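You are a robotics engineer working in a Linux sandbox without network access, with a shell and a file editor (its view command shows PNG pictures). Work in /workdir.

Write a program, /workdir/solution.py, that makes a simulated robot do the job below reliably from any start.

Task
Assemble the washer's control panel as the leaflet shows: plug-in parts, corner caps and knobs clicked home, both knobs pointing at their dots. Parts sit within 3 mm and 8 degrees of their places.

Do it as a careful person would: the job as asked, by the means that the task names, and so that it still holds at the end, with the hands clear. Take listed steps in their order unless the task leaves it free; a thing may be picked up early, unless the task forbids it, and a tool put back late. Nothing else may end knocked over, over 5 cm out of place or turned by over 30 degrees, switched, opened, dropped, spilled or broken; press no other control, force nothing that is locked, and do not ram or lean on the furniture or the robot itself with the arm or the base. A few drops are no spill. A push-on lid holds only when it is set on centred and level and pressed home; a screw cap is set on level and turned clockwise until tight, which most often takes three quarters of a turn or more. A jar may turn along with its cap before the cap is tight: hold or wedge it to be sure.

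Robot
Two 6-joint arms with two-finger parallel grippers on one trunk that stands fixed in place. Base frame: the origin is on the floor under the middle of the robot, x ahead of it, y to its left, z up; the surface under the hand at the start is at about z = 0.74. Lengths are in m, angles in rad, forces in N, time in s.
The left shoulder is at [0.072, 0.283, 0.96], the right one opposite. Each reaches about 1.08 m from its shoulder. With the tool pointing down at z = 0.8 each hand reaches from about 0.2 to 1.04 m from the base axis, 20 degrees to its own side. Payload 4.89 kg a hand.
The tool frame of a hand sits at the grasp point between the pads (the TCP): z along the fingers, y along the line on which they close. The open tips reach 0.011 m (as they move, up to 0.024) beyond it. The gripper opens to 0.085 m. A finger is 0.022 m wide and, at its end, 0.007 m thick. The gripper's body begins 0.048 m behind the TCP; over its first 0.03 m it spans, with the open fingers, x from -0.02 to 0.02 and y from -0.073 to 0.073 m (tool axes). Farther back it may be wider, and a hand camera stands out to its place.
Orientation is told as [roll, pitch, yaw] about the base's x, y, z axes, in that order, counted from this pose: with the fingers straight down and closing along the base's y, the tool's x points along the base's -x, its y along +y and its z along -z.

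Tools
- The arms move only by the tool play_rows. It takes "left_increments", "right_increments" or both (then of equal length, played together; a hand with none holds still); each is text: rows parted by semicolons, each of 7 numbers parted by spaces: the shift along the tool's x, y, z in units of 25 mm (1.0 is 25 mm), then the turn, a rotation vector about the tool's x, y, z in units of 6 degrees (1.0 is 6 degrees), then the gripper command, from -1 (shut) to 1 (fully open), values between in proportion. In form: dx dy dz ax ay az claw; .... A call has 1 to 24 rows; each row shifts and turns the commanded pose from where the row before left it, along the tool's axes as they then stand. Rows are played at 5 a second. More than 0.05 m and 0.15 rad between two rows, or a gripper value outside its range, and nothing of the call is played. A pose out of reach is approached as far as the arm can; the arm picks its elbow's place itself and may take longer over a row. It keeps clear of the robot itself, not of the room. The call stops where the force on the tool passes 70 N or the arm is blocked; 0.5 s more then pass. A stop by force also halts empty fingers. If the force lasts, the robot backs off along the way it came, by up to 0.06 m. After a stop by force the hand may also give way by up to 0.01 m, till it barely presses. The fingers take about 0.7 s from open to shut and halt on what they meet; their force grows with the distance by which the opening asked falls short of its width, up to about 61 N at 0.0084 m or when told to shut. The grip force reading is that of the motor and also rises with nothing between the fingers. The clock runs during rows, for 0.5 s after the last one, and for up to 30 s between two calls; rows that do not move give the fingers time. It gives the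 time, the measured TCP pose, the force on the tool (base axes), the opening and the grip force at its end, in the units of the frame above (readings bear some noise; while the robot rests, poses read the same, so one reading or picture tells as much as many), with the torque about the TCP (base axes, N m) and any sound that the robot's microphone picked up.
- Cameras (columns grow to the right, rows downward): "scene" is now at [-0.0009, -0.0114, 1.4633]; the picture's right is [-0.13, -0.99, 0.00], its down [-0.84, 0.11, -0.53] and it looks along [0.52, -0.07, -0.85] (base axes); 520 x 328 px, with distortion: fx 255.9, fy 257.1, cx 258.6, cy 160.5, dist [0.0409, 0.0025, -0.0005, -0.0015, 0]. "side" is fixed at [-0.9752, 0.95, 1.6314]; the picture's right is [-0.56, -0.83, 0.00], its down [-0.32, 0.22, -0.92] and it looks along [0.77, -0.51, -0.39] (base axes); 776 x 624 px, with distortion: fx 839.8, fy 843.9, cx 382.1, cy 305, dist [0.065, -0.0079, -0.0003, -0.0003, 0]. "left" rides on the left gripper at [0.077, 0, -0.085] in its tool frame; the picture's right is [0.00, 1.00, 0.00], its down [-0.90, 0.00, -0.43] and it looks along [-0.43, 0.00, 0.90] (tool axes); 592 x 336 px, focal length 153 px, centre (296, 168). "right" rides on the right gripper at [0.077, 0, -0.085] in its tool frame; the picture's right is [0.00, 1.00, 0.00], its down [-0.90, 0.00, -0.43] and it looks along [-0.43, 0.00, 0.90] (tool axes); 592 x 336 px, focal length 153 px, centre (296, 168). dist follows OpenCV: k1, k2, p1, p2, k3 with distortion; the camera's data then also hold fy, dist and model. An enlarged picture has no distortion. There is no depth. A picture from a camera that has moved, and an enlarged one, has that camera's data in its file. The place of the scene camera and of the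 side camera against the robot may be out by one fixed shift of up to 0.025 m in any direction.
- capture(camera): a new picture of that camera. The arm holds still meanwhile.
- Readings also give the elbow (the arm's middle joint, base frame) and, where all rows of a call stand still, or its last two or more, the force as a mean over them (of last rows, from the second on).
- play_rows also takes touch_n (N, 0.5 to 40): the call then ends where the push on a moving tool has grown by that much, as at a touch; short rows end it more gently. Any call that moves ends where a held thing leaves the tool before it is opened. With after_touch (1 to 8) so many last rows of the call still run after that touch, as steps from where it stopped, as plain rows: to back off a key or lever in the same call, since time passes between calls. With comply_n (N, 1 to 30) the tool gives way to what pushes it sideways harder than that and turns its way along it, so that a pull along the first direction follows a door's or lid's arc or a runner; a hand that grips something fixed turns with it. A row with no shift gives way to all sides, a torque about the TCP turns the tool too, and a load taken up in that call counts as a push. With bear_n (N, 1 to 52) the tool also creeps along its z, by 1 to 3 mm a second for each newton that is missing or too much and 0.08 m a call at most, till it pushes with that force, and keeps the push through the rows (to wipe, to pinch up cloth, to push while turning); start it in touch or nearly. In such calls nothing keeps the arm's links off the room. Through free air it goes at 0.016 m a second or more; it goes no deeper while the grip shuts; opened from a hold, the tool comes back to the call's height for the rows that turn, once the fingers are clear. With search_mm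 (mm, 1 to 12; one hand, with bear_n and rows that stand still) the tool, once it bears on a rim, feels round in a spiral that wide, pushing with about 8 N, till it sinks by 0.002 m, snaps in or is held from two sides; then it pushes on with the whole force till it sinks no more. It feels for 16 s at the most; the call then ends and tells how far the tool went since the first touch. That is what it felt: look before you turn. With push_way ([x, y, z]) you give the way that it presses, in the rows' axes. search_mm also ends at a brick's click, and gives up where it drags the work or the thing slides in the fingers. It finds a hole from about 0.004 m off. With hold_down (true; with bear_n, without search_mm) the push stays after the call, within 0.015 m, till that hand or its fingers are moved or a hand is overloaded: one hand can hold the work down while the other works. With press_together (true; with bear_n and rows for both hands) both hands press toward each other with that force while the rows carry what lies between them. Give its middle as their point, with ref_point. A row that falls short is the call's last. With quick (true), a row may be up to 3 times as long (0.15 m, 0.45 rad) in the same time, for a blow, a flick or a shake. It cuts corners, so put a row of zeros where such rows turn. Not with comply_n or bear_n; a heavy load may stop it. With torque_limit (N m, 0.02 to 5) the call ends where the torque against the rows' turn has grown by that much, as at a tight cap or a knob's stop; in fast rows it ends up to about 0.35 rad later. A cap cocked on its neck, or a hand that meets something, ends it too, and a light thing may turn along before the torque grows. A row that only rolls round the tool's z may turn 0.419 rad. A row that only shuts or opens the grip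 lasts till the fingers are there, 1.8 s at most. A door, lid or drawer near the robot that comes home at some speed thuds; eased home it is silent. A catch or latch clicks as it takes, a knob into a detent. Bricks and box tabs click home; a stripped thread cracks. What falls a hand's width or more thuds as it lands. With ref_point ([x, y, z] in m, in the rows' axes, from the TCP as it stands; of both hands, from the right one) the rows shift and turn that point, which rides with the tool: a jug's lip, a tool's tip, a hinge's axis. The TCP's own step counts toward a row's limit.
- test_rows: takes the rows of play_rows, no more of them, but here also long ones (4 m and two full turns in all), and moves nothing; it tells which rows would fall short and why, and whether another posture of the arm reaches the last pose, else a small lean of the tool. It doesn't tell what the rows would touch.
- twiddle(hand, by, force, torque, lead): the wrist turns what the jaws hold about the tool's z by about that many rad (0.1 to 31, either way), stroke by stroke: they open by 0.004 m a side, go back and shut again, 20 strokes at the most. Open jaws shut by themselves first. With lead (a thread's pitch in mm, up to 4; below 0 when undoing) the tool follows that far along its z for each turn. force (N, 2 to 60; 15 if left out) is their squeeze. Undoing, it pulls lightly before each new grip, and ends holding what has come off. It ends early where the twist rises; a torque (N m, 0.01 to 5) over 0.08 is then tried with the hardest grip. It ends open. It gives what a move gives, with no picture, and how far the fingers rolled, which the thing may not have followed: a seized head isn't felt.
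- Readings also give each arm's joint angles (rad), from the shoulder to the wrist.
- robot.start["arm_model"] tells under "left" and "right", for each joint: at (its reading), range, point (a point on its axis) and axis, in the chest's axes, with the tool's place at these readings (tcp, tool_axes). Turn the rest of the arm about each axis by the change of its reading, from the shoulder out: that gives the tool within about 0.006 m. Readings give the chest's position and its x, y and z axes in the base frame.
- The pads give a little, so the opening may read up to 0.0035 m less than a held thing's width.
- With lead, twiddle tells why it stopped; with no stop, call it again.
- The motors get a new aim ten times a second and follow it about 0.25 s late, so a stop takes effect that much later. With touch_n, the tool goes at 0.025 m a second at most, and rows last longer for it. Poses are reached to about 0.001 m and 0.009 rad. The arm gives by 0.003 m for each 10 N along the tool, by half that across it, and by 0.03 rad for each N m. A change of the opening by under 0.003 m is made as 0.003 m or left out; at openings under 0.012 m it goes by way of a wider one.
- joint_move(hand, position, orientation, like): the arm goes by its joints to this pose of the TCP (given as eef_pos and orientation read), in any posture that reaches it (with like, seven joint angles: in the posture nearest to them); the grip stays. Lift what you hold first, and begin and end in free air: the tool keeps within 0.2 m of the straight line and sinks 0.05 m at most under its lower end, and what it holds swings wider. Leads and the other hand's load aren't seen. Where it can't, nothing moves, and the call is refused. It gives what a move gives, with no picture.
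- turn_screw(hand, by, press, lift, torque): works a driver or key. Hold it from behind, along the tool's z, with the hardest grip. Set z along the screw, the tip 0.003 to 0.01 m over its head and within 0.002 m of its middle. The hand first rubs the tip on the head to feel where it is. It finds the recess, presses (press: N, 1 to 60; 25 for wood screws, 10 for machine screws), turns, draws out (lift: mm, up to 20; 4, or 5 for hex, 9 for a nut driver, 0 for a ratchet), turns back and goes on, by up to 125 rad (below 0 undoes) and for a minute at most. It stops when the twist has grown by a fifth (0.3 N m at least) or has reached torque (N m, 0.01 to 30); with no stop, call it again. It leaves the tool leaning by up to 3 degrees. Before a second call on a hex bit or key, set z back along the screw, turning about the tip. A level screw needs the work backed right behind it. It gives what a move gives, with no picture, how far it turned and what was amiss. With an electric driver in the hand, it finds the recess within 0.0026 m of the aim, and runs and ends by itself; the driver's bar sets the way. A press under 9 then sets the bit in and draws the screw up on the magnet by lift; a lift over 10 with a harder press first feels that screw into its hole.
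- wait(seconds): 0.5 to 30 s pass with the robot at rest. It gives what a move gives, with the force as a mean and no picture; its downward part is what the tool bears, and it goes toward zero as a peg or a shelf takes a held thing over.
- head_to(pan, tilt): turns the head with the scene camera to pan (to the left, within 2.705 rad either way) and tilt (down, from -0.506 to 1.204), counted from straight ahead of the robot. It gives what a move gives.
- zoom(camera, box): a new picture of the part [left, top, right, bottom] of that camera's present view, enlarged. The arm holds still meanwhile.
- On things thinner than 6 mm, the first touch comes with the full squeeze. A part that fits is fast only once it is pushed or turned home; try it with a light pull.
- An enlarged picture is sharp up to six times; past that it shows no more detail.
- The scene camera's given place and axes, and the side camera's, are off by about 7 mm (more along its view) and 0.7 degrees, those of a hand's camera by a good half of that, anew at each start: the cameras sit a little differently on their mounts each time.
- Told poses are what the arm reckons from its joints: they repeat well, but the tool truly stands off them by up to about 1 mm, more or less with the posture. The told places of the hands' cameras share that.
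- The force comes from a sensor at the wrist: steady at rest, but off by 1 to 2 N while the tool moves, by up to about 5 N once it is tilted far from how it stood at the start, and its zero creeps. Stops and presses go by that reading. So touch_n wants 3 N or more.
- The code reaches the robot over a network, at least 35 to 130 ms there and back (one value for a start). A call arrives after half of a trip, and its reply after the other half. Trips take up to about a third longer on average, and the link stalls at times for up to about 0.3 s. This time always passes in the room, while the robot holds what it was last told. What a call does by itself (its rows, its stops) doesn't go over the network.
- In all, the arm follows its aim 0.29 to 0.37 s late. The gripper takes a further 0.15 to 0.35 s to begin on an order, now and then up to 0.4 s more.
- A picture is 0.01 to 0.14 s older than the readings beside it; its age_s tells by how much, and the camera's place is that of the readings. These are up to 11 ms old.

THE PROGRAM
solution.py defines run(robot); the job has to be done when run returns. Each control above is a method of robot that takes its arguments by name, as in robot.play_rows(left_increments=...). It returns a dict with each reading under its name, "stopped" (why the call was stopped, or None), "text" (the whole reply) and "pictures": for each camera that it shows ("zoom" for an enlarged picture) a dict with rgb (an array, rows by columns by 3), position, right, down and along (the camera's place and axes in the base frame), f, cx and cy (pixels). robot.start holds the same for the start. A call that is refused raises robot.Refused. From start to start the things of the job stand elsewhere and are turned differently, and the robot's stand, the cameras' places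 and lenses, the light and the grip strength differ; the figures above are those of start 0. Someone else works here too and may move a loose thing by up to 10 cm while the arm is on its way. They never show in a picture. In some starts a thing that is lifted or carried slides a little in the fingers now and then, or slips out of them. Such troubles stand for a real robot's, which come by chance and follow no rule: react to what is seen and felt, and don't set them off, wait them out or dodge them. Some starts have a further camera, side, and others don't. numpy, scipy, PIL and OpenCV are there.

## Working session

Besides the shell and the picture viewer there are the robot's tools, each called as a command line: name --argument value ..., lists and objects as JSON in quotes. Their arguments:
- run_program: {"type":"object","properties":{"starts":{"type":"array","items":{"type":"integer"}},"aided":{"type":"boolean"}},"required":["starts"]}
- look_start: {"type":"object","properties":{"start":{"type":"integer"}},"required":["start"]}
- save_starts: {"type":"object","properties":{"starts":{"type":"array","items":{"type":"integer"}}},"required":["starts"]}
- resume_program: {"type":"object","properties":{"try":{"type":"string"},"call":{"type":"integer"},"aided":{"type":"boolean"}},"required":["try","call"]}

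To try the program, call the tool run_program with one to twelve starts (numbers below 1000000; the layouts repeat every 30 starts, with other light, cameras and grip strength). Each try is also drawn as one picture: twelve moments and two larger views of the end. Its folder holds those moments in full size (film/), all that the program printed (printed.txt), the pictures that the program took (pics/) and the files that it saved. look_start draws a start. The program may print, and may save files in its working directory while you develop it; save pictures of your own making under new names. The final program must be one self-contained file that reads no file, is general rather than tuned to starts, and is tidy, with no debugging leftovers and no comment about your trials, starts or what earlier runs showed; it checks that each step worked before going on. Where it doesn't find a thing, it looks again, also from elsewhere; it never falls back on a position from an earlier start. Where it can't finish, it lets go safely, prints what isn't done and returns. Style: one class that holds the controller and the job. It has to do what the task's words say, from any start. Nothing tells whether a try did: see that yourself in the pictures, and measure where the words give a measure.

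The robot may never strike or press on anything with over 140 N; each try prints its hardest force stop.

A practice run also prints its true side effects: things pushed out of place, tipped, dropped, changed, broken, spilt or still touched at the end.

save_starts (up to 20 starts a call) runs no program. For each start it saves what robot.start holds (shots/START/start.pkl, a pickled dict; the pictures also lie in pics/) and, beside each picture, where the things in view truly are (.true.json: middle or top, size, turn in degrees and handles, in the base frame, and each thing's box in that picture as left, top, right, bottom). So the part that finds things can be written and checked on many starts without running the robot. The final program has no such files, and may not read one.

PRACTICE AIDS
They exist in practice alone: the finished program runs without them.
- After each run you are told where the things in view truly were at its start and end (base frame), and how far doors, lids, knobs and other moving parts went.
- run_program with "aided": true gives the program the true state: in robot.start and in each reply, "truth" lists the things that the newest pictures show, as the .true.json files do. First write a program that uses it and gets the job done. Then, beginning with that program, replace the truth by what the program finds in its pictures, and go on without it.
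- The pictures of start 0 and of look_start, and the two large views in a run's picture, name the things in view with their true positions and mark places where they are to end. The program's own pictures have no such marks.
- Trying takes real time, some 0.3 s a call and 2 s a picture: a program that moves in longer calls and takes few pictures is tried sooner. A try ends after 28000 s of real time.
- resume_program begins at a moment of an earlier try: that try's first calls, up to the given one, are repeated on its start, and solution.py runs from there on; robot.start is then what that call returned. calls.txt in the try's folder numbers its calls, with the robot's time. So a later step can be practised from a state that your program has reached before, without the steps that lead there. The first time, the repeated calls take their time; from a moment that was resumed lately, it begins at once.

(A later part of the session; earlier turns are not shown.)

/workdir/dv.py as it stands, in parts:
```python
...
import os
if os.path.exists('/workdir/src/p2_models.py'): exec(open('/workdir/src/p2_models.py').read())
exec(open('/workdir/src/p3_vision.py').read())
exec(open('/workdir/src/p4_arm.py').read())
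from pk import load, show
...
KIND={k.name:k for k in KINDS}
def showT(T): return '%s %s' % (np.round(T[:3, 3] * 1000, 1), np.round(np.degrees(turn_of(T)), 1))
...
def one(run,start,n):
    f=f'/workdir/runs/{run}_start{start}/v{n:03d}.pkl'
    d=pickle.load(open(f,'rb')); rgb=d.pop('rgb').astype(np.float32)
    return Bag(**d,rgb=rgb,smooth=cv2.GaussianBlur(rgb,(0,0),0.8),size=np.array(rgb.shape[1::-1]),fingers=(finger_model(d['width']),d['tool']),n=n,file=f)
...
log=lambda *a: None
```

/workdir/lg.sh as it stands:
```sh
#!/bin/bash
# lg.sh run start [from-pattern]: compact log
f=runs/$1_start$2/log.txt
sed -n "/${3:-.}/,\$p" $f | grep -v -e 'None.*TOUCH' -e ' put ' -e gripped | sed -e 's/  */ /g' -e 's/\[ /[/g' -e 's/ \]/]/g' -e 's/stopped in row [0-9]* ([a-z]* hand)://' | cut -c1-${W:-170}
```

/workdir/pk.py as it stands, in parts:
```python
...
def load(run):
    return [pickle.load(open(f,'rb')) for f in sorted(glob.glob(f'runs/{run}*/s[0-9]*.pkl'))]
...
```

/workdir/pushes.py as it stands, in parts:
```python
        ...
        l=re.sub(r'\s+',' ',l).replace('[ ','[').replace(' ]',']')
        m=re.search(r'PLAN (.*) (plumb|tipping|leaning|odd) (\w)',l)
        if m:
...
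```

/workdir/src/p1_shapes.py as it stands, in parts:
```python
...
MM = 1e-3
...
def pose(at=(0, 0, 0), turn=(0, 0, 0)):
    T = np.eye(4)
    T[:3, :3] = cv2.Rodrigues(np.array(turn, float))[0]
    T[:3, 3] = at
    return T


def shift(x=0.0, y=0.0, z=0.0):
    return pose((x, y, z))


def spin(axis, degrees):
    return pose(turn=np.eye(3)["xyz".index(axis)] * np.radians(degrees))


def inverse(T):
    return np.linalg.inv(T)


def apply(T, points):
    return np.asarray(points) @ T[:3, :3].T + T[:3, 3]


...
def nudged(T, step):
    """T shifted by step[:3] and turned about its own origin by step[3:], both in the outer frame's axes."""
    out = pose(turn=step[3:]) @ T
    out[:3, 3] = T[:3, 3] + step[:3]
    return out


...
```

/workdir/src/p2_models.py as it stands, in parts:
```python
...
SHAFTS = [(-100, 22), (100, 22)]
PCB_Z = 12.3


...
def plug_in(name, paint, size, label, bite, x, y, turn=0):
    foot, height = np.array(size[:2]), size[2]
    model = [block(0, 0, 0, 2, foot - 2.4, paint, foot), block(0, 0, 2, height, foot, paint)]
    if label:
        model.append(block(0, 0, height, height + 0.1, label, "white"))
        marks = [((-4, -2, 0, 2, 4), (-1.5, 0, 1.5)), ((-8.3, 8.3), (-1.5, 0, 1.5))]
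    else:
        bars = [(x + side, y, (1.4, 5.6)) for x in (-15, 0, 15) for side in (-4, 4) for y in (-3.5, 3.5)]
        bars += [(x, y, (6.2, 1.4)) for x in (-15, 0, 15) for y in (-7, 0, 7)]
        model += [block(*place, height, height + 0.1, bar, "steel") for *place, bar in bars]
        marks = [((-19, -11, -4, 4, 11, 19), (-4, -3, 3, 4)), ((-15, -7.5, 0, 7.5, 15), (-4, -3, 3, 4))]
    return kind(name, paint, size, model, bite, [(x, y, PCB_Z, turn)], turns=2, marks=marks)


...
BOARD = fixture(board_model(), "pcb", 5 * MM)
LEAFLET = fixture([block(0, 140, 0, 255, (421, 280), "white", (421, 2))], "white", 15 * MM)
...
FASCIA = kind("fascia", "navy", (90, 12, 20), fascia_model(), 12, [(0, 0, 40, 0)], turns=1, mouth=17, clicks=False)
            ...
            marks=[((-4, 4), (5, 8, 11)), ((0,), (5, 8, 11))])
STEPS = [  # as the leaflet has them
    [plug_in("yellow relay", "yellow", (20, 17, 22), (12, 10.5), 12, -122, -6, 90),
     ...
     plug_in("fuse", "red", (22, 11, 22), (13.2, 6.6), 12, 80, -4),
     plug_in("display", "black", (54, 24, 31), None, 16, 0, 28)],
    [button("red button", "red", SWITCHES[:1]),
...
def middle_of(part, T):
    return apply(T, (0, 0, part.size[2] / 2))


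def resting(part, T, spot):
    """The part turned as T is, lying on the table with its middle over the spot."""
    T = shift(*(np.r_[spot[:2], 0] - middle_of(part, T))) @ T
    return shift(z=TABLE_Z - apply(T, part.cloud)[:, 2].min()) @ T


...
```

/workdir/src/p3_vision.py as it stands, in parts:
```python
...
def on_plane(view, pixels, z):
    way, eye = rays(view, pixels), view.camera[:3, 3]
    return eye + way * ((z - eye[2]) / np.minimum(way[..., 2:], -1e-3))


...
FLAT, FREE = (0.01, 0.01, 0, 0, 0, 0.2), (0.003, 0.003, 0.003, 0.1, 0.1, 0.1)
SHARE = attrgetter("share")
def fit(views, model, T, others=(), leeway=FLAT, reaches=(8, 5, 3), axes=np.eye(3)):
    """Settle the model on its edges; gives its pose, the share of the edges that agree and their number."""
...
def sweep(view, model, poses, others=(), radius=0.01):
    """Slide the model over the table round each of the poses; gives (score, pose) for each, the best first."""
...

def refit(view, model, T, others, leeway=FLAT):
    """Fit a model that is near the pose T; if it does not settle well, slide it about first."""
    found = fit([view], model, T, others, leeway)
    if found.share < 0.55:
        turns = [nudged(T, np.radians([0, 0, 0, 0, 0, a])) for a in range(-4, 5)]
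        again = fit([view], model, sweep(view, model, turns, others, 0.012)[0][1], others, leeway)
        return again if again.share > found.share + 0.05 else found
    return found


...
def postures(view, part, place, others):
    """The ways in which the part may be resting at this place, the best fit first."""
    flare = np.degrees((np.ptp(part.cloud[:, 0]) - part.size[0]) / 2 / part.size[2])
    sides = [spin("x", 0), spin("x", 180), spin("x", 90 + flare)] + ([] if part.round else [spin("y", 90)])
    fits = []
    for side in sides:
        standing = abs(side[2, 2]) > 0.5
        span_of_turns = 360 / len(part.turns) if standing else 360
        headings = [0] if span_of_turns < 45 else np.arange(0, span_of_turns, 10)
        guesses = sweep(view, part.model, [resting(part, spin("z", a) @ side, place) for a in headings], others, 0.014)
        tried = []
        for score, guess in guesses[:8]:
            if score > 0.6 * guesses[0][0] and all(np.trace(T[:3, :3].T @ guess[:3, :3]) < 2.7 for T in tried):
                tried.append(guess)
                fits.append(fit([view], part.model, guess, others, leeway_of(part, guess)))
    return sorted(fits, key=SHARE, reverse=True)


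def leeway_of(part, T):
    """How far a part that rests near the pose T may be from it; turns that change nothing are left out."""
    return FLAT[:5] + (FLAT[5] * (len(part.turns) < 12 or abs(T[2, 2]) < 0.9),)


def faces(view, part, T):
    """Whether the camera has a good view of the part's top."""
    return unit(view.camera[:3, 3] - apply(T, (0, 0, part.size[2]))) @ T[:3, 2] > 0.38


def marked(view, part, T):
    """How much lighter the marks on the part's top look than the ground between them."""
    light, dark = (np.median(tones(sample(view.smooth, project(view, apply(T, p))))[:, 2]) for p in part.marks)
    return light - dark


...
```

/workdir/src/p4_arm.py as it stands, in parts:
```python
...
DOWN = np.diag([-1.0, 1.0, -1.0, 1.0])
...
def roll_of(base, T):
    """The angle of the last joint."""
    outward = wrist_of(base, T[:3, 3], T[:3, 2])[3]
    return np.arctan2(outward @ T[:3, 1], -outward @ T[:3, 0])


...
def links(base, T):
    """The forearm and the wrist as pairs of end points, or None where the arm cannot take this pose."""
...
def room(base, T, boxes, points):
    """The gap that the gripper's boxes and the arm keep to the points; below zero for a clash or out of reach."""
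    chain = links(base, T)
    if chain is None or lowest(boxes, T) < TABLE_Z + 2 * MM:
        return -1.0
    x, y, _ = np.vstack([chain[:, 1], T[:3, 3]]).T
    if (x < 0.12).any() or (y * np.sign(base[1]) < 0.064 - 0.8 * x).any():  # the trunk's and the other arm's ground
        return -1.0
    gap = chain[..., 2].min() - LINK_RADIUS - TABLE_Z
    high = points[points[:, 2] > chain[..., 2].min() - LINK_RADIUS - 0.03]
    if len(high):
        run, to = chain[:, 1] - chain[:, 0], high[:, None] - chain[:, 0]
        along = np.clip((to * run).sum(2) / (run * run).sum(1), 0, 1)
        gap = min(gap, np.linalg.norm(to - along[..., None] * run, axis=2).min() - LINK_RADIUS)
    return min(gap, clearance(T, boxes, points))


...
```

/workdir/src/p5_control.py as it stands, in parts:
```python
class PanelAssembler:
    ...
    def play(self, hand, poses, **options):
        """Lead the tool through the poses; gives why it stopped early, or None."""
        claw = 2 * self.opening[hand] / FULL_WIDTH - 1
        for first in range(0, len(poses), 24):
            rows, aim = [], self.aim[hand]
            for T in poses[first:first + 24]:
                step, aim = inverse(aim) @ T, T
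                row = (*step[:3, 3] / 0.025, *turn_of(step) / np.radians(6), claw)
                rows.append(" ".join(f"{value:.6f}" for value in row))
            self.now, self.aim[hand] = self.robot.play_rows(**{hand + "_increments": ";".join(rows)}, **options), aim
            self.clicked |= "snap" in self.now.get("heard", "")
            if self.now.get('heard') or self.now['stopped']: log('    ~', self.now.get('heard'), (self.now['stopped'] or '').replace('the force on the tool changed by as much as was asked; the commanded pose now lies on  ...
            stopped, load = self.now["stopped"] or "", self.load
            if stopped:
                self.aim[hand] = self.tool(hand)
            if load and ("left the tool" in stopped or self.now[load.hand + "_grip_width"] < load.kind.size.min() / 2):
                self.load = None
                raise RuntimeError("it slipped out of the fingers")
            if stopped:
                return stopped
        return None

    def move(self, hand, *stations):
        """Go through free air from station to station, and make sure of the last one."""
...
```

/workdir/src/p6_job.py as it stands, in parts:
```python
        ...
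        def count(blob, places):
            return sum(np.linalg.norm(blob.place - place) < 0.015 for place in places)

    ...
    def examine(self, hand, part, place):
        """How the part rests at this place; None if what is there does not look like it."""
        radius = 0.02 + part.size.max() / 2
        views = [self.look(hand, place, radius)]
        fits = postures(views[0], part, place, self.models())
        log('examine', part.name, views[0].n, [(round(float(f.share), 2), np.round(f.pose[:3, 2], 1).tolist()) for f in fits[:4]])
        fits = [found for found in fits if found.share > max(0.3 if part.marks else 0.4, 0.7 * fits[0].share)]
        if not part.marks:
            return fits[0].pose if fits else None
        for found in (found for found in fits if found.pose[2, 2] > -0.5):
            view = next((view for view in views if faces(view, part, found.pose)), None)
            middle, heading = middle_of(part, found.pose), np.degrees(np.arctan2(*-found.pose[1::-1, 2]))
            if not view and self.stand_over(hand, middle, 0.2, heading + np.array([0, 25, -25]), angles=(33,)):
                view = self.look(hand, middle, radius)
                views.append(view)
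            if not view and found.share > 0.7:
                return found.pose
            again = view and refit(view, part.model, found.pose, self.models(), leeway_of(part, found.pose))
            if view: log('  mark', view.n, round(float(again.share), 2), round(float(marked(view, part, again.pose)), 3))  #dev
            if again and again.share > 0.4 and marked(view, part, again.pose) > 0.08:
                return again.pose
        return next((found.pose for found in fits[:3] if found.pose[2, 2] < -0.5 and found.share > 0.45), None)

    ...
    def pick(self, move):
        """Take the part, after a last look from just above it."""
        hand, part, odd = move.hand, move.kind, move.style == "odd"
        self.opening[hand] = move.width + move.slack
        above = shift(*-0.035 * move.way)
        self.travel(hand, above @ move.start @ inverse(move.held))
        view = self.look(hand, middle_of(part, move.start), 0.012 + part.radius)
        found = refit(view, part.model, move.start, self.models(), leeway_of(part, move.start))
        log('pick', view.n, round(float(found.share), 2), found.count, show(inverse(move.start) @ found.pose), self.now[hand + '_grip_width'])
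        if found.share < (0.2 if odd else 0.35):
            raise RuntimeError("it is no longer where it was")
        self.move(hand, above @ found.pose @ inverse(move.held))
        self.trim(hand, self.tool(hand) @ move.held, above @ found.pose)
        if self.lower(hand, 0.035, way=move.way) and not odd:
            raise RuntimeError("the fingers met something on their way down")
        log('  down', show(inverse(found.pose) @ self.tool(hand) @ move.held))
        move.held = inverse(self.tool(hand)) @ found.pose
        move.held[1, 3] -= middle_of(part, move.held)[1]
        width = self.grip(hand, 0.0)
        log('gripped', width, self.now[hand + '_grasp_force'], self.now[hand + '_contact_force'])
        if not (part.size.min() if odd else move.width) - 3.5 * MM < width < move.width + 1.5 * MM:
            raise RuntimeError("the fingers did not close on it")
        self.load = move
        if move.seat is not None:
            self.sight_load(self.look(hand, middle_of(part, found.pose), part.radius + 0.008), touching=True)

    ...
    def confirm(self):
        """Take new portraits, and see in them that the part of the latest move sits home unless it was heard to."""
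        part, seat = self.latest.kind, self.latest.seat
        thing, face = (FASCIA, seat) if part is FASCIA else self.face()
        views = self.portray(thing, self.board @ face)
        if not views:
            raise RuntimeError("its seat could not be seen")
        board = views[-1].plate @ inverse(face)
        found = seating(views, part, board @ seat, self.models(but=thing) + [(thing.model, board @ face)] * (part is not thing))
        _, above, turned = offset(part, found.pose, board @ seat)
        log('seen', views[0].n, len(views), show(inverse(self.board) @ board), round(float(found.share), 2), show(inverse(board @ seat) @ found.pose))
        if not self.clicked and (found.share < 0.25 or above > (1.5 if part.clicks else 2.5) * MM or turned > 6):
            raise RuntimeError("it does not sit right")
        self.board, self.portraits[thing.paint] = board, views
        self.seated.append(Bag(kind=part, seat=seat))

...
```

```bash
cd /workdir && cat > /tmp/a.py <<'E'
from dv import *
import re,collections
base,out=pickle.load(open('runs/027_start64/reach.pkl','rb'))
print(collections.Counter(re.sub(r'[-0-9.]+','#',t)[:130] for _,_,_,t in out).most_common(12))
rows=[]
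for hand,T,n,t in out:
    c=links(base[hand],T); s=np.sign(base[hand][1])
    bad=('row %d'%n) in t
    el,j1,j2,w=c[0,0],c[0,1],c[1,1],c[2,1]
    if t!='every row is in reach':
        f=lambda p:np.round(p*(1,s,1),2)
        print(hand[0],'last' if bad else 'mid ','tcp',f(T[:3,3]),'way',f(T[:3,2]),'roll %.1f'%roll_of(base[hand],T),'el',f(el),'j1',f(j1),'j2',f(j2),'w',f(w),n,t[-120:] )
E
python3 /tmp/a.py | cut -c1-330 | head -60; grep -B4 -A2 "fell short" runs/020_start48/log.txt | cut -c1-180
```

```text
[('every row is in reach', 690), ("left hand would fall short: row # (row #: the arm would meet the robot's body; short by # m and # rad; no clear posture reaches th", 4), ("right hand would fall short: row # (row #: the arm would meet the robot's body; short by # m and # rad; another posture of the arm", 2), ("right hand would 
l last tcp [ 0.2  -0.08  0.77] way [ 0.  0. -1.] roll -2.9 el [0.16 0.26 1.34] j1 [0.27 0.08 1.01] j2 [0.15 0.01 1.01] w [ 0.2  -0.08  1.01] 17 17: the arm would meet the robot's body; short by 0.044 m and 0.0 rad; no clear posture reaches the last pose from here)
l last tcp [ 0.43 -0.04  0.77] way [ 0.76 -0.32 -0.57] roll 1.9 el [0.29 0.18 1.22] j1 [0.3  0.17 0.83] j2 [0.2  0.08 0.83] w [0.24 0.03 0.91] 19  posture reaches the last pose from here; it does with the tool turned by [0.157, 0.175, 0.122] rad about the base axes)
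l last tcp [0.35 0.   0.77] way [ 0.41 -0.71 -0.57] roll -1.1 el [0.37 0.26 1.2 ] j1 [0.25 0.32 0.83] j2 [0.19 0.2  0.83] w [0.25 0.17 0.91] 19 sture reaches the last pose from here; it does with the tool turned by [-0.227, -0.122, -0.017] rad about the base axes)
r last tcp [0.22 0.13 0.77] way [-0.07  0.49 -0.87] roll -0.9 el [0.15 0.32 1.36] j1 [0.28 0.17 1.02] j2 [0.18 0.08 1.02] w [0.24 0.01 0.98] 15 15: the arm would meet the robot's body; short by 0.023 m and 0.0 rad; another posture of the arm reaches the last pose)
r last tcp [ 0.38 -0.    0.77] way [ 0.7  -0.43 -0.57] roll -2.8 el [0.31 0.19 1.21] j1 [0.26 0.24 0.83] j2 [0.17 0.14 0.83] w [0.21 0.1  0.91] 16 16: the arm would meet the robot's body; short by 0.038 m and 0.0 rad; another posture of the arm reaches the last pose)
r last tcp [0.22 0.17 0.77] way [ 0. -0. -1.] roll 1.6 el [0.1  0.4  1.38] j1 [0.2  0.34 1.01] j2 [0.13 0.22 1.01] w [0.22 0.17 1.01] 10 ar posture reaches the last pose from here; it does with the tool turned by [-0.14, 0.227, 0.0] rad about the base axes)
r mid  tcp [0.37 0.13 1.  ] way [ 0.82 -0.08 -0.57] roll 0.5 el [0.04 0.44 1.38] j1 [0.21 0.29 1.06] j2 [0.12 0.19 1.06] w [0.17 0.15 1.14] 21 9: the arm would meet the robot's body; short by 0.024 m and 0.07 rad; another posture of the arm reaches the last pose)
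l last tcp [0.22 0.14 0.77] way [ 0.17  0.55 -0.82] roll 1.0 el [0.14 0.3  1.36] j1 [0.24 0.16 1.01] j2 [0.13 0.08 1.01] w [0.18 0.01 0.97] 18 r posture reaches the last pose from here; it does with the tool turned by [0.105, 0.192, 0.14] rad about the base axes)
r last tcp [0.21 0.29 0.77] way [-0.17  0.55 -0.82] roll 2.5 el [0.12 0.39 1.38] j1 [0.24 0.32 1.01] j2 [0.18 0.2  1.01] w [0.25 0.16 0.97] 17  posture reaches the last pose from here; it does with the tool turned by [0.14, 0.401, -0.297] rad about the base axes)
r mid  tcp [0.4  0.1  0.85] way [ 0.79 -0.21 -0.57] roll -1.4 el [0.27 0.27 1.3 ] j1 [0.24 0.29 0.91] j2 [0.16 0.18 0.91] w [0.21 0.15 0.99] 17 : the arm would meet the robot's body; short by 0.036 m and 0.262 rad; another posture of the arm reaches the last pose)
 170.6 c99 put True [ 1.   0.  -0.1] [ 0.1 -0.2  0. ] 0.02 [0.6, 0.0, 1.3]
 175.4 c104 examine yellow relay 41 [(0.92, [-0.8, -0.6, 0.0]), (0.78, [0.8, 0.6, 0.0]), (0.63, [-0.8, -0.6, 0.0]), (0.54, [0.8, 0.6, 0.0])]
 178.9 c106   mark 42 0.99 0.406
 178.9 c106 PLAN yellow relay tipping left [430.6 418.9 748.5] [ 83.1 -40.8 -40.8] -> [421.9 412.2 740. ] [   0.     0.  -172.3] score 15.8 w 20.0 +9.0
 187.3 c108 TROUBLE yellow relay the left arm did not get there (it fell short)
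 210.9 c121 newcomer -0.08
 217.6 c127 newcomer -0.0
--
 277.5 c158 put True [ 1.2  0.1 -0.3] [-0.  -0.3  0.1] 0.02 [1.1, -0.1, 1.7]
 282.3 c163 examine yellow relay 60 [(0.95, [-0.8, -0.6, 0.0]), (0.74, [0.8, 0.6, 0.0]), (0.57, [-0.8, -0.6, 0.0]), (0.54, [0.8, 0.6, 0.0])]
 285.9 c165   mark 61 0.99 0.398
 285.9 c165 PLAN yellow relay tipping left [432.2 418.7 748.5] [ 83.3 -40.3 -40.3] -> [423.6 411.8 740. ] [   0.     0.  -171.7] score 15.8 w 20.0 +9.0
 294.5 c167 TROUBLE yellow relay the left arm did not get there (it fell short)
 318.1 c180 newcomer -0.08
 324.9 c186 newcomer -0.0
```

```bash
cd /workdir && cat > /tmp/a.py <<'E'
from dv import *
import matplotlib
E
python3 /tmp/a.py; cat > /tmp/a.py <<'E'
from dv import *
base,out=pickle.load(open('runs/027_start64/reach.pkl','rb'))
T=pose((0.3796,-0.0147,0.7684)); T[:3,:3]=Rotation.from_euler('xyz',(0.002,0.963,-3.019)).as_matrix()
out.append(('left',T@DOWN,1,'row 1'))
R=[]
for hand,T,n,t in out:
    c=links(base[hand],T); s=np.sign(base[hand][1])
    bad=('row %d'%n) in t
    if t!='every row is in reach' and not bad: continue
    R.append((bad,*(c[1,1]*(1,s,1)),*(c[2,1]*(1,s,1)),*(apply(T,(0.1,0,-0.11))*(1,s,1)),*(T[:3,3]*(1,s,1)),*(c[0,1]*(1,s,1)),*(c[0,0]*(1,s,1)),np.linalg.norm(c[1,1]-base[hand])))
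R=np.array(R)
im=np.full((900,1800,3),255,np.uint8)
def plot(ox,oy,a,b,ra,rb,name):
    for bad in (0,1):
        for x,y in zip(a[R[:,0]==bad],b[R[:,0]==bad]):
            cv2.circle(im,(int(ox+(x-ra[0])/(ra[1]-ra[0])*580),int(oy+440-(y-rb[0])/(rb[1]-rb[0])*420)),3+bad,(0,0,255) if bad else (160,160,160),-1)
    cv2.putText(im,f'{name} {ra} {rb}',(ox+5,oy+15),0,0.5,0,1); cv2.rectangle(im,(ox,oy+20),(ox+580,oy+440),0,1)
plot(0,0,R[:,2],R[:,1],(-0.2,0.6),(0.1,0.4),'j2 y,x')
plot(600,0,R[:,3],R[:,1],(0.75,1.3),(0.1,0.4),'j2 z,x')
plot(1200,0,R[:,5],R[:,4],(-0.2,0.6),(0.1,0.4),'w y,x')
plot(0,450,R[:,8],R[:,7],(-0.2,0.6),(0.1,0.4),'cam y,x')
plot(600,450,R[:,3],R[:,19],(0.75,1.3),(0.1,0.6),'j2 z, dist from base')
plot(1200,450,R[:,2],R[:,3],(-0.2,0.6),(0.75,1.3),'j2 y,z')
cv2.imwrite('v/a.png',im)
print(R[R[:,0]==1].round(2))
E
python3 /tmp/a.py
```

```text
[[ 1.    0.15  0.01  1.01  0.2  -0.08  1.01  0.23 -0.17  0.88  0.2  -0.08
   0.77  0.27  0.08  1.01  0.16  0.26  1.34  0.42]
 [ 1.    0.2   0.08  0.83  0.24  0.03  0.91  0.41  0.06  0.88  0.43 -0.04
   0.77  0.3   0.17  0.83  0.29  0.18  1.22  0.39]
 [ 1.    0.19  0.2   0.83  0.25  0.17  0.91  0.21  0.03  0.82  0.35  0.
   0.77  0.25  0.32  0.83  0.37  0.26  1.2   0.29]
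 [ 1.    0.18  0.08  1.02  0.24  0.01  0.98  0.25  0.16  0.91  0.22  0.13
   0.77  0.28  0.17  1.02  0.15  0.32  1.36  0.37]
 [ 1.    0.17  0.14  0.83  0.21  0.1   0.91  0.36  0.03  0.91  0.38 -0.
   0.77  0.26  0.24  0.83  0.31  0.19  1.21  0.33]
 [ 1.    0.13  0.22  1.01  0.22  0.17  1.01  0.16  0.08  0.88  0.22  0.17
   0.77  0.2   0.34  1.01  0.1   0.4   1.38  0.22]
 [ 1.    0.13  0.08  1.01  0.18  0.01  0.97  0.24  0.15  0.91  0.22  0.14
   0.77  0.24  0.16  1.01  0.14  0.3   1.36  0.35]
 [ 1.    0.18  0.2   1.01  0.25  0.16  0.97  0.26  0.16  0.8   0.21  0.29
   0.77  0.24  0.32  1.01  0.12  0.39  1.38  0.25]
 [ 1.    0.14  0.03  0.86  0.18 -0.04  0.91  0.35 -0.02  0.91  0.38 -0.01
   0.77  0.25  0.1   0.86  0.22  0.15  1.24  0.41]]Traceback (most recent call last):
  File "/tmp/a.py", line 2, in <module>
    import matplotlib
ModuleNotFoundError: No module named 'matplotlib'
```

View /workdir/v/a.png

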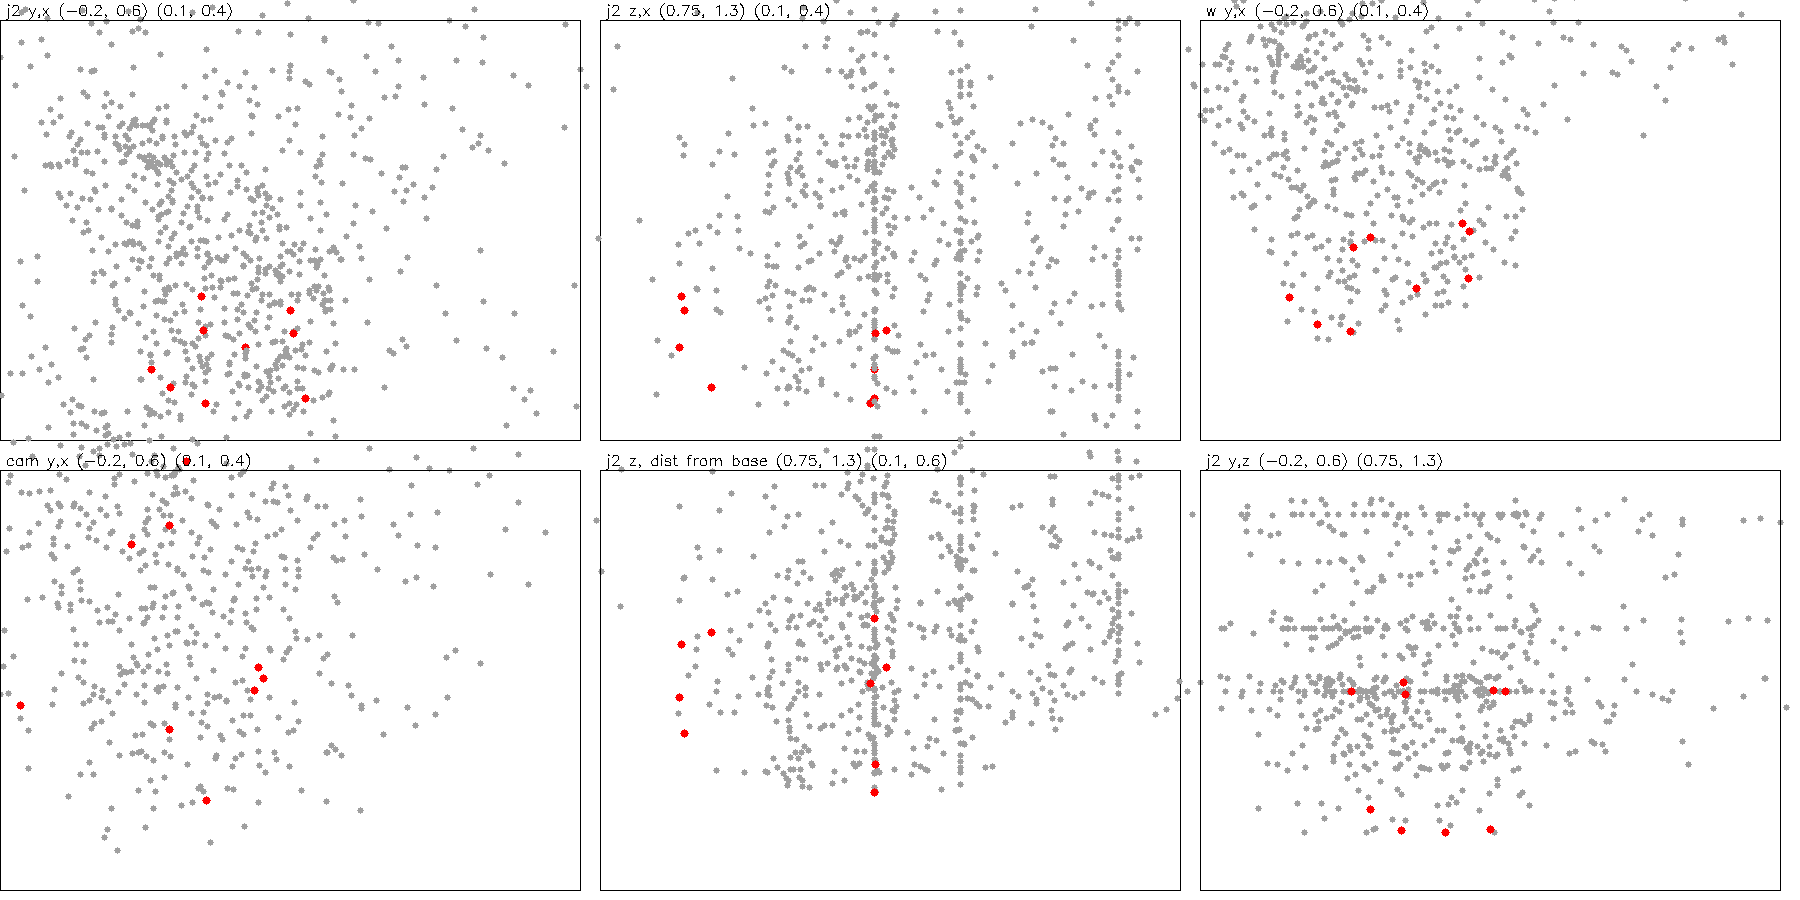

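```bash
cd /workdir && python3 - <<'E'
def sub(path, old, new):
    s=open(path).read(); assert s.count(old)==1,(path,old,s.count(old)); open(path,'w').write(s.replace(old,new))
sub('src/p4_arm.py','''    x, y, _ = np.vstack([chain[:, 1], T[:3, 3]]).T
    if (x < 0.12).any() or (y * np.sign(base[1]) < 0.064 - 0.8 * x).any():  # the trunk's and the other arm's ground
        return -1.0
''','''    x, y, z = np.vstack([chain[:, 1], T[:3, 3]]).T
    trunk, stand, other_arm = x < 0.12, (x < 0.22) & (z < 0.885), y * np.sign(base[1]) < 0.064 - 0.8 * x
    if (trunk | other_arm).any() or stand[:-1].any():
        return -1.0
''')
sub('src/p5_control.py','''        if stopped:
            self.aim[hand] = shift(*way *''','''        if stopped or "out of reach" in self.now["text"]:
            self.aim[hand] = shift(*way *''')
sub('src/p3_vision.py','''        guesses = sweep(view, part.model, [resting(part, spin("z", a) @ side, place) for a in headings], others, 0.014)
''','''        poses = [resting(part, spin("z", a) @ side, place) for a in headings]
        guesses = sweep(view, part.model, poses, others, max(0.014, 0.85 * part.radius))
''')
sub('src/p3_vision.py','''def refit(view, model, T, others, leeway=FLAT):
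    """Fit a model that is near the pose T; if it does not settle well, slide it about first."""
    found = fit([view], model, T, others, leeway)
    if found.share < 0.55:
        turns = [nudged(T, np.radians([0, 0, 0, 0, 0, a])) for a in range(-4, 5)]
        again = fit([view], model, sweep(view, model, turns, others, 0.012)[0][1], others, leeway)
''','''def refit(view, model, T, others, leeway=FLAT, enough=0.55, radius=0.012):
    """Fit a model that is near the pose T; if too small a share of it agrees, slide it about first."""
    found = fit([view], model, T, others, leeway)
    if found.share < enough:
        turns = [nudged(T, np.radians([0, 0, 0, 0, 0, a])) for a in range(-4, 5)]
        again = fit([view], model, sweep(view, model, turns, others, radius)[0][1], others, leeway)
''')
sub('src/p6_job.py','''self.models(), leeway_of(part, move.start))
''','''self.models(), leeway_of(part, move.start), 0.75, 0.017)
''')
sub('src/p6_job.py','''(found.share < 0.25 or above''','''(found.share < 0.45 or above''')
E
cat > /tmp/a.py <<'E'
from dv import *
import re
D=KIND['display']
def models(v):
    s=v.state; m=[(BOARD.model,s['board'])]
    if s['leaflet'] is not None: m.append((LEAFLET.model,s['leaflet']))
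    if s['fascia'] is not None: m.append((FASCIA.model,s['fascia']))
    return m
for f in sorted(glob.glob('runs/02[045]_start*/log.txt')):
    run,st=re.search(r'(\d+)_start(\d+)',f).groups(); name=None
    for l in open(f):
        l=re.sub(r'\s+',' ',l)
        m=re.search(r'examine display (\d+) (.*)',l)
        if m:
            v=one(run,st,int(m.group(1)))
            c=on_plane(v,v.size/2,0.752)
            b=min(v.state['loose'],key=lambda b:np.linalg.norm(b.place-c))
            fs=postures(v,D,b.place,models(v))
            old=float(re.search(r'\((\S+),',m.group(2)).group(1))
            if abs(old-fs[0].share)>0.04 or old<0.55: print(run,st,v.n,'examine',m.group(2)[:60],'->',[(round(float(x.share),2),np.round(x.pose[:3,2],1).tolist()) for x in fs[:2]], 'off blob',np.round((middle_of(D,fs[0].pose)-b.place)[:2]*1000))
        m=re.search(r'PLAN (.*) (plumb|tipping|leaning|odd) (\w)',l)
        if m: name,style=m.group(1),m.group(2)
        m=re.search(r' pick (\d+) (\S+)',l)
        if m and float(m.group(2))<0.75 and float(m.group(2))>0.1:
            v=one(run,st,int(m.group(1))); P=KIND[name]; T=v.state['latest'].start
            x=refit(v,P.model,T,models(v),leeway_of(P,T),0.75,0.017)
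            if name=='display' or abs(x.share-float(m.group(2)))>0.04: print(run,st,v.n,'pick',name,style,m.group(2),'->',round(float(x.share),2),showT(inverse(T)@x.pose))
E
python3 /tmp/a.py
```

```text
020 38 108 examine [(0.49, [1.0, 0.2, 0.0]), (0.48, [-1.0, -0.2, 0.0]), (0.35,  -> [(0.49, [1.0, 0.2, 0.0]), (0.49, [-1.0, -0.2, 0.0])] off blob [-2.  0.]
020 39 115 pick display tipping 0.6 -> 0.6 [-0.1 -0.  -0. ] [ 0. -0. -0.]
020 40 119 pick display tipping 0.64 -> 0.64 [-0.3 -0.  -0.1] [-0.  0.  0.]
020 41 125 examine [(0.43, [-0.8, -0.6, 0.0]), (0.32, [0.0, 0.0, -1.0]), (0.28, -> [(0.56, [0.8, 0.6, 0.0]), (0.49, [-0.8, -0.6, 0.0])] off blob [-3. -1.]
020 42 127 examine [(0.46, [1.0, -0.1, 0.0]), (0.4, [-1.0, 0.1, 0.0]), (0.35, [ -> [(0.5, [1.0, -0.1, 0.0]), (0.36, [-0.1, -1.0, 0.0])] off blob [-2. -0.]
020 43 104 examine [(0.53, [1.0, -0.1, 0.0]), (0.51, [-0.1, -1.0, 0.0]), (0.41, -> [(0.53, [1.0, -0.1, 0.0]), (0.49, [-0.1, -1.0, 0.0])] off blob [-0. -2.]
020 43 106 pick display tipping 0.54 -> 0.54 [-0.2  0.  -1.5] [0.  0.1 0. ]
020 44 140 examine [(0.45, [0.8, -0.6, 0.0]), (0.41, [-0.6, -0.8, 0.0]), (0.33, -> [(0.45, [0.8, -0.6, 0.0]), (0.41, [-0.6, -0.8, 0.0])] off blob [-3. -4.]
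020 45 103 pick display tipping 0.52 -> 0.52 [-1.   0.  -0.3] [0.  0.1 0. ]
020 46 116 examine [(0.45, [-0.8, 0.6, 0.0]), (0.45, [0.8, -0.6, 0.0]), (0.28,  -> [(0.45, [-0.8, 0.6, 0.0]), (0.45, [0.8, -0.6, 0.0])] off blob [-2. -0.]
020 47 161 examine [(0.48, [0.9, -0.3, 0.0]), (0.47, [-0.9, 0.3, 0.0]), (0.34,  -> [(0.48, [0.9, -0.3, 0.0]), (0.47, [-0.9, 0.3, 0.0])] off blob [-3. -0.]
020 47 168 pick display tipping 0.49 -> 0.49 [-0.1  0.  -1.3] [-0.  0.  0.]
020 48 157 examine [(0.21, [0.2, 1.0, 0.0]), (0.12, [1.0, -0.2, 0.0]), (0.12, [ -> [(0.21, [0.2, 1.0, 0.0]), (0.16, [0.0, 0.0, -1.0])] off blob [  9. -12.]
020 48 159 examine [(0.5, [0.8, 0.6, 0.0]), (0.49, [-0.8, -0.6, 0.0]), (0.41, [ -> [(0.5, [0.8, 0.6, 0.0]), (0.49, [-0.8, -0.6, 0.0])] off blob [-2. -0.]
020 48 162 pick display tipping 0.52 -> 0.52 [ 0.4  0.  -0.3] [ 0. -0. -0.]
020 49 112 pick display tipping 0.46 -> 0.46 [-0.3  0.  -0.6] [-0.  -0.1 -0. ]
024 51 104 examine [(0.49, [-0.9, -0.4, 0.0]), (0.34, [-0.4, 0.9, 0.0]), (0.29, -> [(0.52, [0.9, 0.4, 0.0]), (0.49, [-0.9, -0.4, 0.0])] off blob [-3. -0.]
024 53 264 examine [(0.43, [-0.6, -0.8, 0.0]), (0.34, [0.6, 0.8, 0.0]), (0.29,  -> [(0.43, [-0.6, -0.8, 0.0]), (0.34, [0.6, 0.8, 0.0])] off blob [-2. -0.]
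024 53 266 pick display tipping 0.63 -> 0.63 [-0.4  0.   0.4] [ 0. -0. -0.]
024 54 143 examine [(0.47, [0.7, 0.7, 0.0]), (0.38, [0.7, -0.7, 0.0]), (0.35, [ -> [(0.47, [0.7, 0.7, 0.0]), (0.38, [0.7, -0.7, 0.0])] off blob [-3. -0.]
024 54 145 pick display tipping 0.63 -> 0.63 [ 0.4  0.  -0.7] [0. 0. 0.]
024 55 105 pick display tipping 0.4 -> 0.4 [-0.5  0.  -0.5] [0. 0. 0.]
024 55 133 examine [(0.49, [0.6, -0.8, 0.0]), (0.37, [0.0, -0.0, -1.0]), (0.35, -> [(0.48, [0.6, -0.8, 0.0]), (0.35, [0.8, 0.6, 0.0])] off blob [-1. -1.]
024 57 128 pick display tipping 0.53 -> 0.53 [-0.3  0.  -0.2] [0.  0.1 0. ]
024 58 161 pick display tipping 0.51 -> 0.51 [-1.1  0.  -1.4] [0.  0.2 0. ]
024 59 139 examine [(0.63, [0.1, -1.0, 0.0]), (0.62, [-0.1, 1.0, 0.0]), (0.32,  -> [(0.67, [0.1, -1.0, 0.0]), (0.62, [-0.1, 1.0, 0.0])] off blob [-3. -0.]
024 59 141 pick display tipping 0.5 -> 0.5 [ 0.1  0.  -0.4] [-0.   0.5  0. ]
024 60 133 pick display tipping 0.57 -> 0.57 [-0.1  0.  -0.7] [-0.   0.1  0. ]
024 61 109 pick display tipping 0.4 -> 0.4 [-0.1  0.  -0.8] [ 0. -0. -0.]
025 62 137 pick display tipping 0.39 -> 0.39 [-1.1  0.  -0.7] [-0.   0.2  0. ]
025 63 152 examine [(0.35, [-0.7, -0.7, 0.0]), (0.35, [0.7, 0.7, 0.0]), (0.27,  -> [(0.35, [-0.7, -0.7, 0.0]), (0.34, [0.7, 0.7, 0.0])] off blob [-2. -1.]
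025 64 141 examine [(0.44, [-0.6, -0.8, 0.0]), (0.34, [0.6, 0.8, 0.0]), (0.3, [ -> [(0.44, [-0.6, -0.8, 0.0]), (0.34, [0.6, 0.8, 0.0])] off blob [-2.  0.]
025 65 110 examine [(0.54, [1.0, -0.0, 0.0]), (0.38, [-1.0, 0.0, 0.0]), (0.35,  -> [(0.54, [1.0, -0.0, 0.0]), (0.38, [-1.0, 0.0, 0.0])] off blob [-2. -1.]
025 65 112 pick display tipping 0.5 -> 0.5 [0.1 0.  0.9] [-0.   0.1  0. ]
025 66 180 pick display tipping 0.63 -> 0.63 [-0.6  0.  -0.3] [-0.  0.  0.]
025 66 195 pick display odd 0.66 -> 0.66 [ 0.3  0.  -0.1] [-0.   0.1  0. ]
025 66 332 examine [(0.23, [0.0, -0.0, -1.0]), (0.19, [1.0, -0.0, 0.0]), (0.18, -> [(0.25, [1.0, -0.0, 0.0]), (0.23, [0.0, -0.0, -1.0])] off blob [ 20. -12.]
025 68 112 examine [(0.49, [1.0, 0.3, 0.0]), (0.48, [-1.0, -0.3, 0.0]), (0.33,  -> [(0.49, [1.0, 0.3, 0.0]), (0.49, [-1.0, -0.3, 0.0])] off blob [-2. -1.]
025 68 117 examine [(0.44, [0.7, -0.7, 0.0]), (0.41, [-0.7, 0.7, 0.0]), (0.4, [ -> [(0.44, [0.7, -0.7, 0.0]), (0.41, [-0.7, 0.7, 0.0])] off blob [-3.  0.]
025 68 135 examine [(0.41, [0.8, 0.7, 0.0]), (0.28, [-0.8, -0.7, 0.0]), (0.27,  -> [(0.41, [0.8, 0.7, 0.0]), (0.28, [-0.8, -0.7, 0.0])] off blob [-3. -0.]
025 68 137 pick display tipping 0.62 -> 0.62 [-0.3 -0.   0.1] [-0.  -0.1 -0. ]
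025 82 131 examine [(0.52, [0.7, 0.7, 0.0]), (0.31, [0.7, -0.7, 0.0]), (0.28, [ -> [(0.52, [0.7, 0.7, 0.0]), (0.32, [0.7, -0.7, 0.0])] off blob [-3.  0.]
025 82 133 pick display tipping 0.39 -> 0.39 [-0.2  0.  -0.5] [ 0.  -0.2 -0. ]
025 82 135 examine [(0.6, [0.0, 0.0, 1.0]), (0.56, [-0.2, -1.0, 0.0]), (0.49, [ -> [(0.89, [0.0, 0.0, 1.0]), (0.56, [-0.2, -1.0, 0.0])] off blob [-4. -0.]
025 82 136 pick display plumb 0.58 -> 0.94 [14.8  0.1  0. ] [0. 0. 0.]
025 83 147 pick display tipping 0.35 -> 0.35 [0.9 0.  0.9] [ 0.  -0.1 -0. ]
025 83 158 pick display tipping 0.37 -> 0.37 [0.8 0.  0.7] [ 0.  -0.1 -0. ]
025 90 141 pick display tipping 0.66 -> 0.66 [ 0.2  0.  -0.9] [-0.  -0.2 -0. ]
```

```bash
cd /workdir && python3 - <<'E'
def sub(path, old, new):
    s=open(path).read(); assert s.count(old)==1,(path,old,s.count(old)); open(path,'w').write(s.replace(old,new))
sub('src/p3_vision.py','''def refit(view, model, T, others, leeway=FLAT, enough=0.55, radius=0.012):
    """Fit a model that is near the pose T; if too small a share of it agrees, slide it about first."""
    found = fit([view], model, T, others, leeway)
    if found.share < enough:
        turns = [nudged(T, np.radians([0, 0, 0, 0, 0, a])) for a in range(-4, 5)]
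        again = fit([view], model, sweep(view, model, turns, others, radius)[0][1], others, leeway)
''','''def refit(view, model, T, others, leeway=FLAT):
    """Fit a model that is near the pose T; if it does not settle well, slide it about first."""
    found = fit([view], model, T, others, leeway)
    if found.share < 0.55:
        turns = [nudged(T, np.radians([0, 0, 0, 0, 0, a])) for a in range(-4, 5)]
        again = fit([view], model, sweep(view, model, turns, others, 0.012)[0][1], others, leeway)
''')
sub('src/p3_vision.py','''def faces(view, part, T):
''','''def faces(view, part, T):
''')
sub('src/p3_vision.py','''def marked(view, part, T):
''','''def relocate(view, part, T, others):
    """The fit of a part that rests near T. The display's digits look alike, so its fit may be out by one of them."""
    found = refit(view, part.model, T, others, leeway_of(part, T))
    slips = (-DIGIT_PITCH, DIGIT_PITCH) if part is DISPLAY and faces(view, part, T) else ()
    return max([found] + [fit([view], part.model, found.pose @ shift(x * MM), others) for x in slips], key=SHARE)


def marked(view, part, T):
''')
sub('src/p6_job.py','''refit(view, part.model, move.start, self.models(), leeway_of(part, move.start), 0.75, 0.017)''','''relocate(view, part, move.start, self.models())''')
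sub('src/p6_job.py','''view and refit(view, part.model, found.pose, self.models(), leeway_of(part, found.pose))''','''view and relocate(view, part, found.pose, self.models())''')
sub('src/p6_job.py','''(0.2 if odd else 0.35)''','''(0.2 if odd else 0.27)''')
sub('src/p2_models.py','''PCB_Z = 12.3
''','''PCB_Z, DIGIT_PITCH = 12.3, 15
''')
sub('src/p2_models.py','''        bars = [(x + side, y, (1.4, 5.6)) for x in (-15, 0, 15) for side in (-4, 4) for y in (-3.5, 3.5)]
        bars += [(x, y, (6.2, 1.4)) for x in (-15, 0, 15) for y in (-7, 0, 7)]
''','''        digits = (-DIGIT_PITCH, 0, DIGIT_PITCH)
        bars = [(x + side, y, (1.4, 5.6)) for x in digits for side in (-4, 4) for y in (-3.5, 3.5)]
        bars += [(x, y, (6.2, 1.4)) for x in digits for y in (-7, 0, 7)]
''')
sub('src/p2_models.py','''     plug_in("display", "black", (54, 24, 31), None, 16, 0, 28)],''','''     DISPLAY],''')
sub('src/p2_models.py','''STEPS = [''','''DISPLAY = plug_in("display", "black", (54, 24, 31), None, 16, 0, 28)
STEPS = [''')
E
sed -i 's/x=refit(v,P.model,T,models(v),leeway_of(P,T),0.75,0.017)/x=relocate(v,P,T,models(v))/; s/if m:$/if m and 0:/' /tmp/a.py; python3 - <<'E'
s=open('/tmp/a.py').read()
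s=s.replace("if m and 0: name","if m: name").replace("float(m.group(2))<0.75 and float(m.group(2))>0.1","name=='display'").replace("if name=='display' or abs","if abs")
open('/tmp/a.py','w').write(s)
E
python3 /tmp/a.py; W=200 ./lg.sh 025 65 'DROP corner' | grep -v -E ' (load|board|off|push|search) ' | sed '/PLAN knob/q' | head -50
```

```text
025 82 136 pick display plumb 0.58 -> 0.94 [14.8  0.1  0. ] [0. 0. 0.]
1093.7 c668 TROUBLE corner cap it slipped out of the fingers
1110.7 c681 newcomer -0.02
1114.1 c684 examine corner cap 245 [(0.93, [0.0, 0.0, 1.0]), (0.83, [0.0, -0.0, -1.0]), (0.43, [-0.3, -1.0, -0.0]), (0.31, [1.0, -0.2, -0.0])]
1114.1 c684 PLAN corner cap plumb left [535.2 278.2 740.] [0. 0. 0.] -> [515.3 164.5 784.] [0. 0. -27.1] score 12.9 w 16.0 +9.0
1117.9 c686 pick 246 0.47 156 [0.9 0.1 0.] [0. 0. 0.] 0.0252
1122.9 c689 down [0.4 -0.1 -1.1] [0. -0.1 0.2]
1217.3 c735 TROUBLE corner cap it would not go in
1239.3 c750 newcomer -0.02
1242.7 c753 examine corner cap 269 [(0.93, [0.0, 0.0, 1.0]), (0.82, [0.0, -0.0, -1.0]), (0.42, [-0.3, -1.0, -0.0]), (0.3, [-0.9, 0.3, -0.0])]
1242.7 c753 PLAN corner cap plumb left [535.5 278.5 740.] [0. 0. 0.] -> [515.7 164.5 784.] [0. 0. -27.1] score 12.9 w 16.0 +9.0
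1246.5 c755 pick 270 0.48 154 [1.1 -0.1 0.] [0. 0. 0.] 0.0248
1251.6 c758 down [0.4 -0.2 -0.3] [0.3 -0. -0.1]
1344.9 c803 TROUBLE corner cap it would not go in
1367.2 c818 newcomer -0.02
1380.9 c824 inspect corner cap 292 3 0.9 [534.6 278.2 742.7] [-0.4 0.7 31.] [535. 278. 752.]
1380.9 c824 PLAN corner cap odd left [534.6 278.2 742.7] [-0.4 0.7 31.] -> [534.7 278.3 740.] [-0. 0. 31.] score 33.7 w 16.1 +5.3
1391.2 c826 pick 295 0.96 153 [0.1 -0. 0.] [0. 0. -0.] 0.0208
1396.2 c829 down [1.1 0.2 0.7] [0.1 0.1 0.2]
1406.2 c837 examine corner cap 297 [(0.94, [0.0, 0.0, 1.0]), (0.83, [0.0, -0.0, -1.0]), (0.43, [-0.2, -1.0, -0.0]), (0.34, [0.1, 1.0, -0.0])]
1406.2 c837 PLAN corner cap plumb left [535.7 277.8 740.] [0. 0. 0.] -> [515.8 164.5 784.] [0. 0. -27.2] score 13.0 w 16.0 +9.0
1409.1 c839 pick 298 0.47 155 [0.8 0.1 0.] [0. 0. 0.] 0.0256
1414.1 c842 down [-0.4 0. 0.1] [0.3 -0.1 -0.1]
1470.4 c875 tamp False -0.00421678075529941 [-0.5, 0.6, 2.7]
1479.7 c882 seen 308 3 [-0.4 -0.3 0.] [0. 0. -0.1] 0.17 [0. -0.2 -0.4] [0. 0. -0.]
1479.7 c882 TROUBLE corner cap it does not sit right
1508.2 c897 newcomer -0.01
1521.5 c903 inspect corner cap 316 3 0.91 [410.2 210.3 741.] [-0.4 0. -58.5] [410. 210. 752.]
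1521.5 c903 PLAN corner cap odd left [410.2 210.3 741.] [-0.4 0. -58.5] -> [430.2 250.3 740.] [-0. -0. -28.5] score 33.6 w 16.1 +5.2
1533.4 c905 pick 319 0.91 152 [-0.4 -0.1 0.] [0. 0. -0.] 0.0216
1537.2 c907 down [0.1 0.6 -0.2] [-0. 0.1 0.1]
1548.0 c915 examine corner cap 321 [(0.95, [0.0, 0.0, 1.0]), (0.87, [0.0, -0.0, -1.0]), (0.39, [-0.2, -1.0, -0.0]), (0.31, [1.0, -0.1, -0.0])]
1548.0 c915 PLAN corner cap plumb left [430.9 250.5 740.] [0. 0. 0.] -> [515.8 164.7 784.] [0. 0. -27.2] score 12.9 w 16.0 +9.0
1551.4 c917 pick 322 0.88 154 [0.3 0.2 0.] [0. 0. 0.] 0.0256
1555.2 c919 down [0.6 0.5 0.] [-0.1 -0.1 -0.3]
1568.7 c932 ~ snap  TOUCH
1579.0 c940 seen 329 3 [-0.1 -0.1 0.] [0. 0. -0.] 0.92 [-0.2 0.3 0.2] [0. 0. -0.]
1582.3 c943 examine corner cap 333 [(0.91, [0.0, 0.0, 1.0]), (0.77, [0.0, -0.0, -1.0]), (0.41, [-0.3, -1.0, -0.0]), (0.38, [0.3, 0.9, -0.0])]
1582.3 c943 PLAN corner cap plumb left [337.6 204.4 740.] [0. 0. 0.] -> [453.6 -110.7 784.] [0. 0. 2.8] score 10.8 w 16.0 +9.0
1587.5 c945 pick 334 0.83 153 [0. -0.2 0.] [0. 0. 0.] 0.0252
1592.4 c948 down [-0.4 0.3 -0.2] [-0. 0.2 0.2]
1605.7 c959 ~ snap  TOUCH
1617.1 c968 seen 340 3 [1. 0.2 0.] [0. 0. 0.] 0.83 [-0.9 0.2 0.6] [0. 0. 0.]
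1626.3 c973 examine corner cap 344 [(0.22, [0.3, -0.9, -0.0]), (0.19, [-1.0, -0.1, -0.0]), (0.19, [0.0, -0.0, -1.0]), (0.18, [0.2, 1.0, -0.0])]
1628.9 c976 examine corner cap 346 [(0.24, [0.0, 0.0, 1.0]), (0.22, [0.0, -0.0, -1.0]), (0.17, [0.3, 0.9, -0.0]), (0.16, [-0.6, -0.8, -0.0])]
1664.3 c995 examine corner cap 354 [(0.96, [0.0, 0.0, 1.0]), (0.91, [0.0, -0.0, -1.0]), (0.34, [0.8, 0.6, -0.0]), (0.33, [-0.8, 0.6, -0.0])]
1664.3 c995 PLAN corner cap plumb left [570.6 240.5 740.] [0. 0. 0.] -> [529.6 -107.5 784.] [0. 0. -27.1] score 10.7 w 16.0 +9.0
1669.3 c998 pick 355 0.91 153 [0.6 0. 0.] [0. 0. 0.] 0.0252
1673.0 c1000 down [0.6 0.3 -0.4] [0. 0.2 -0.1]
1689.9 c1015 ~ snap  TOUCH
1700.2 c1023 seen 362 3 [0.7 0.1 0.] [0. 0. 0.1] 0.92 [-0.6 -0.5 0.4] [0. 0. -0.]
```

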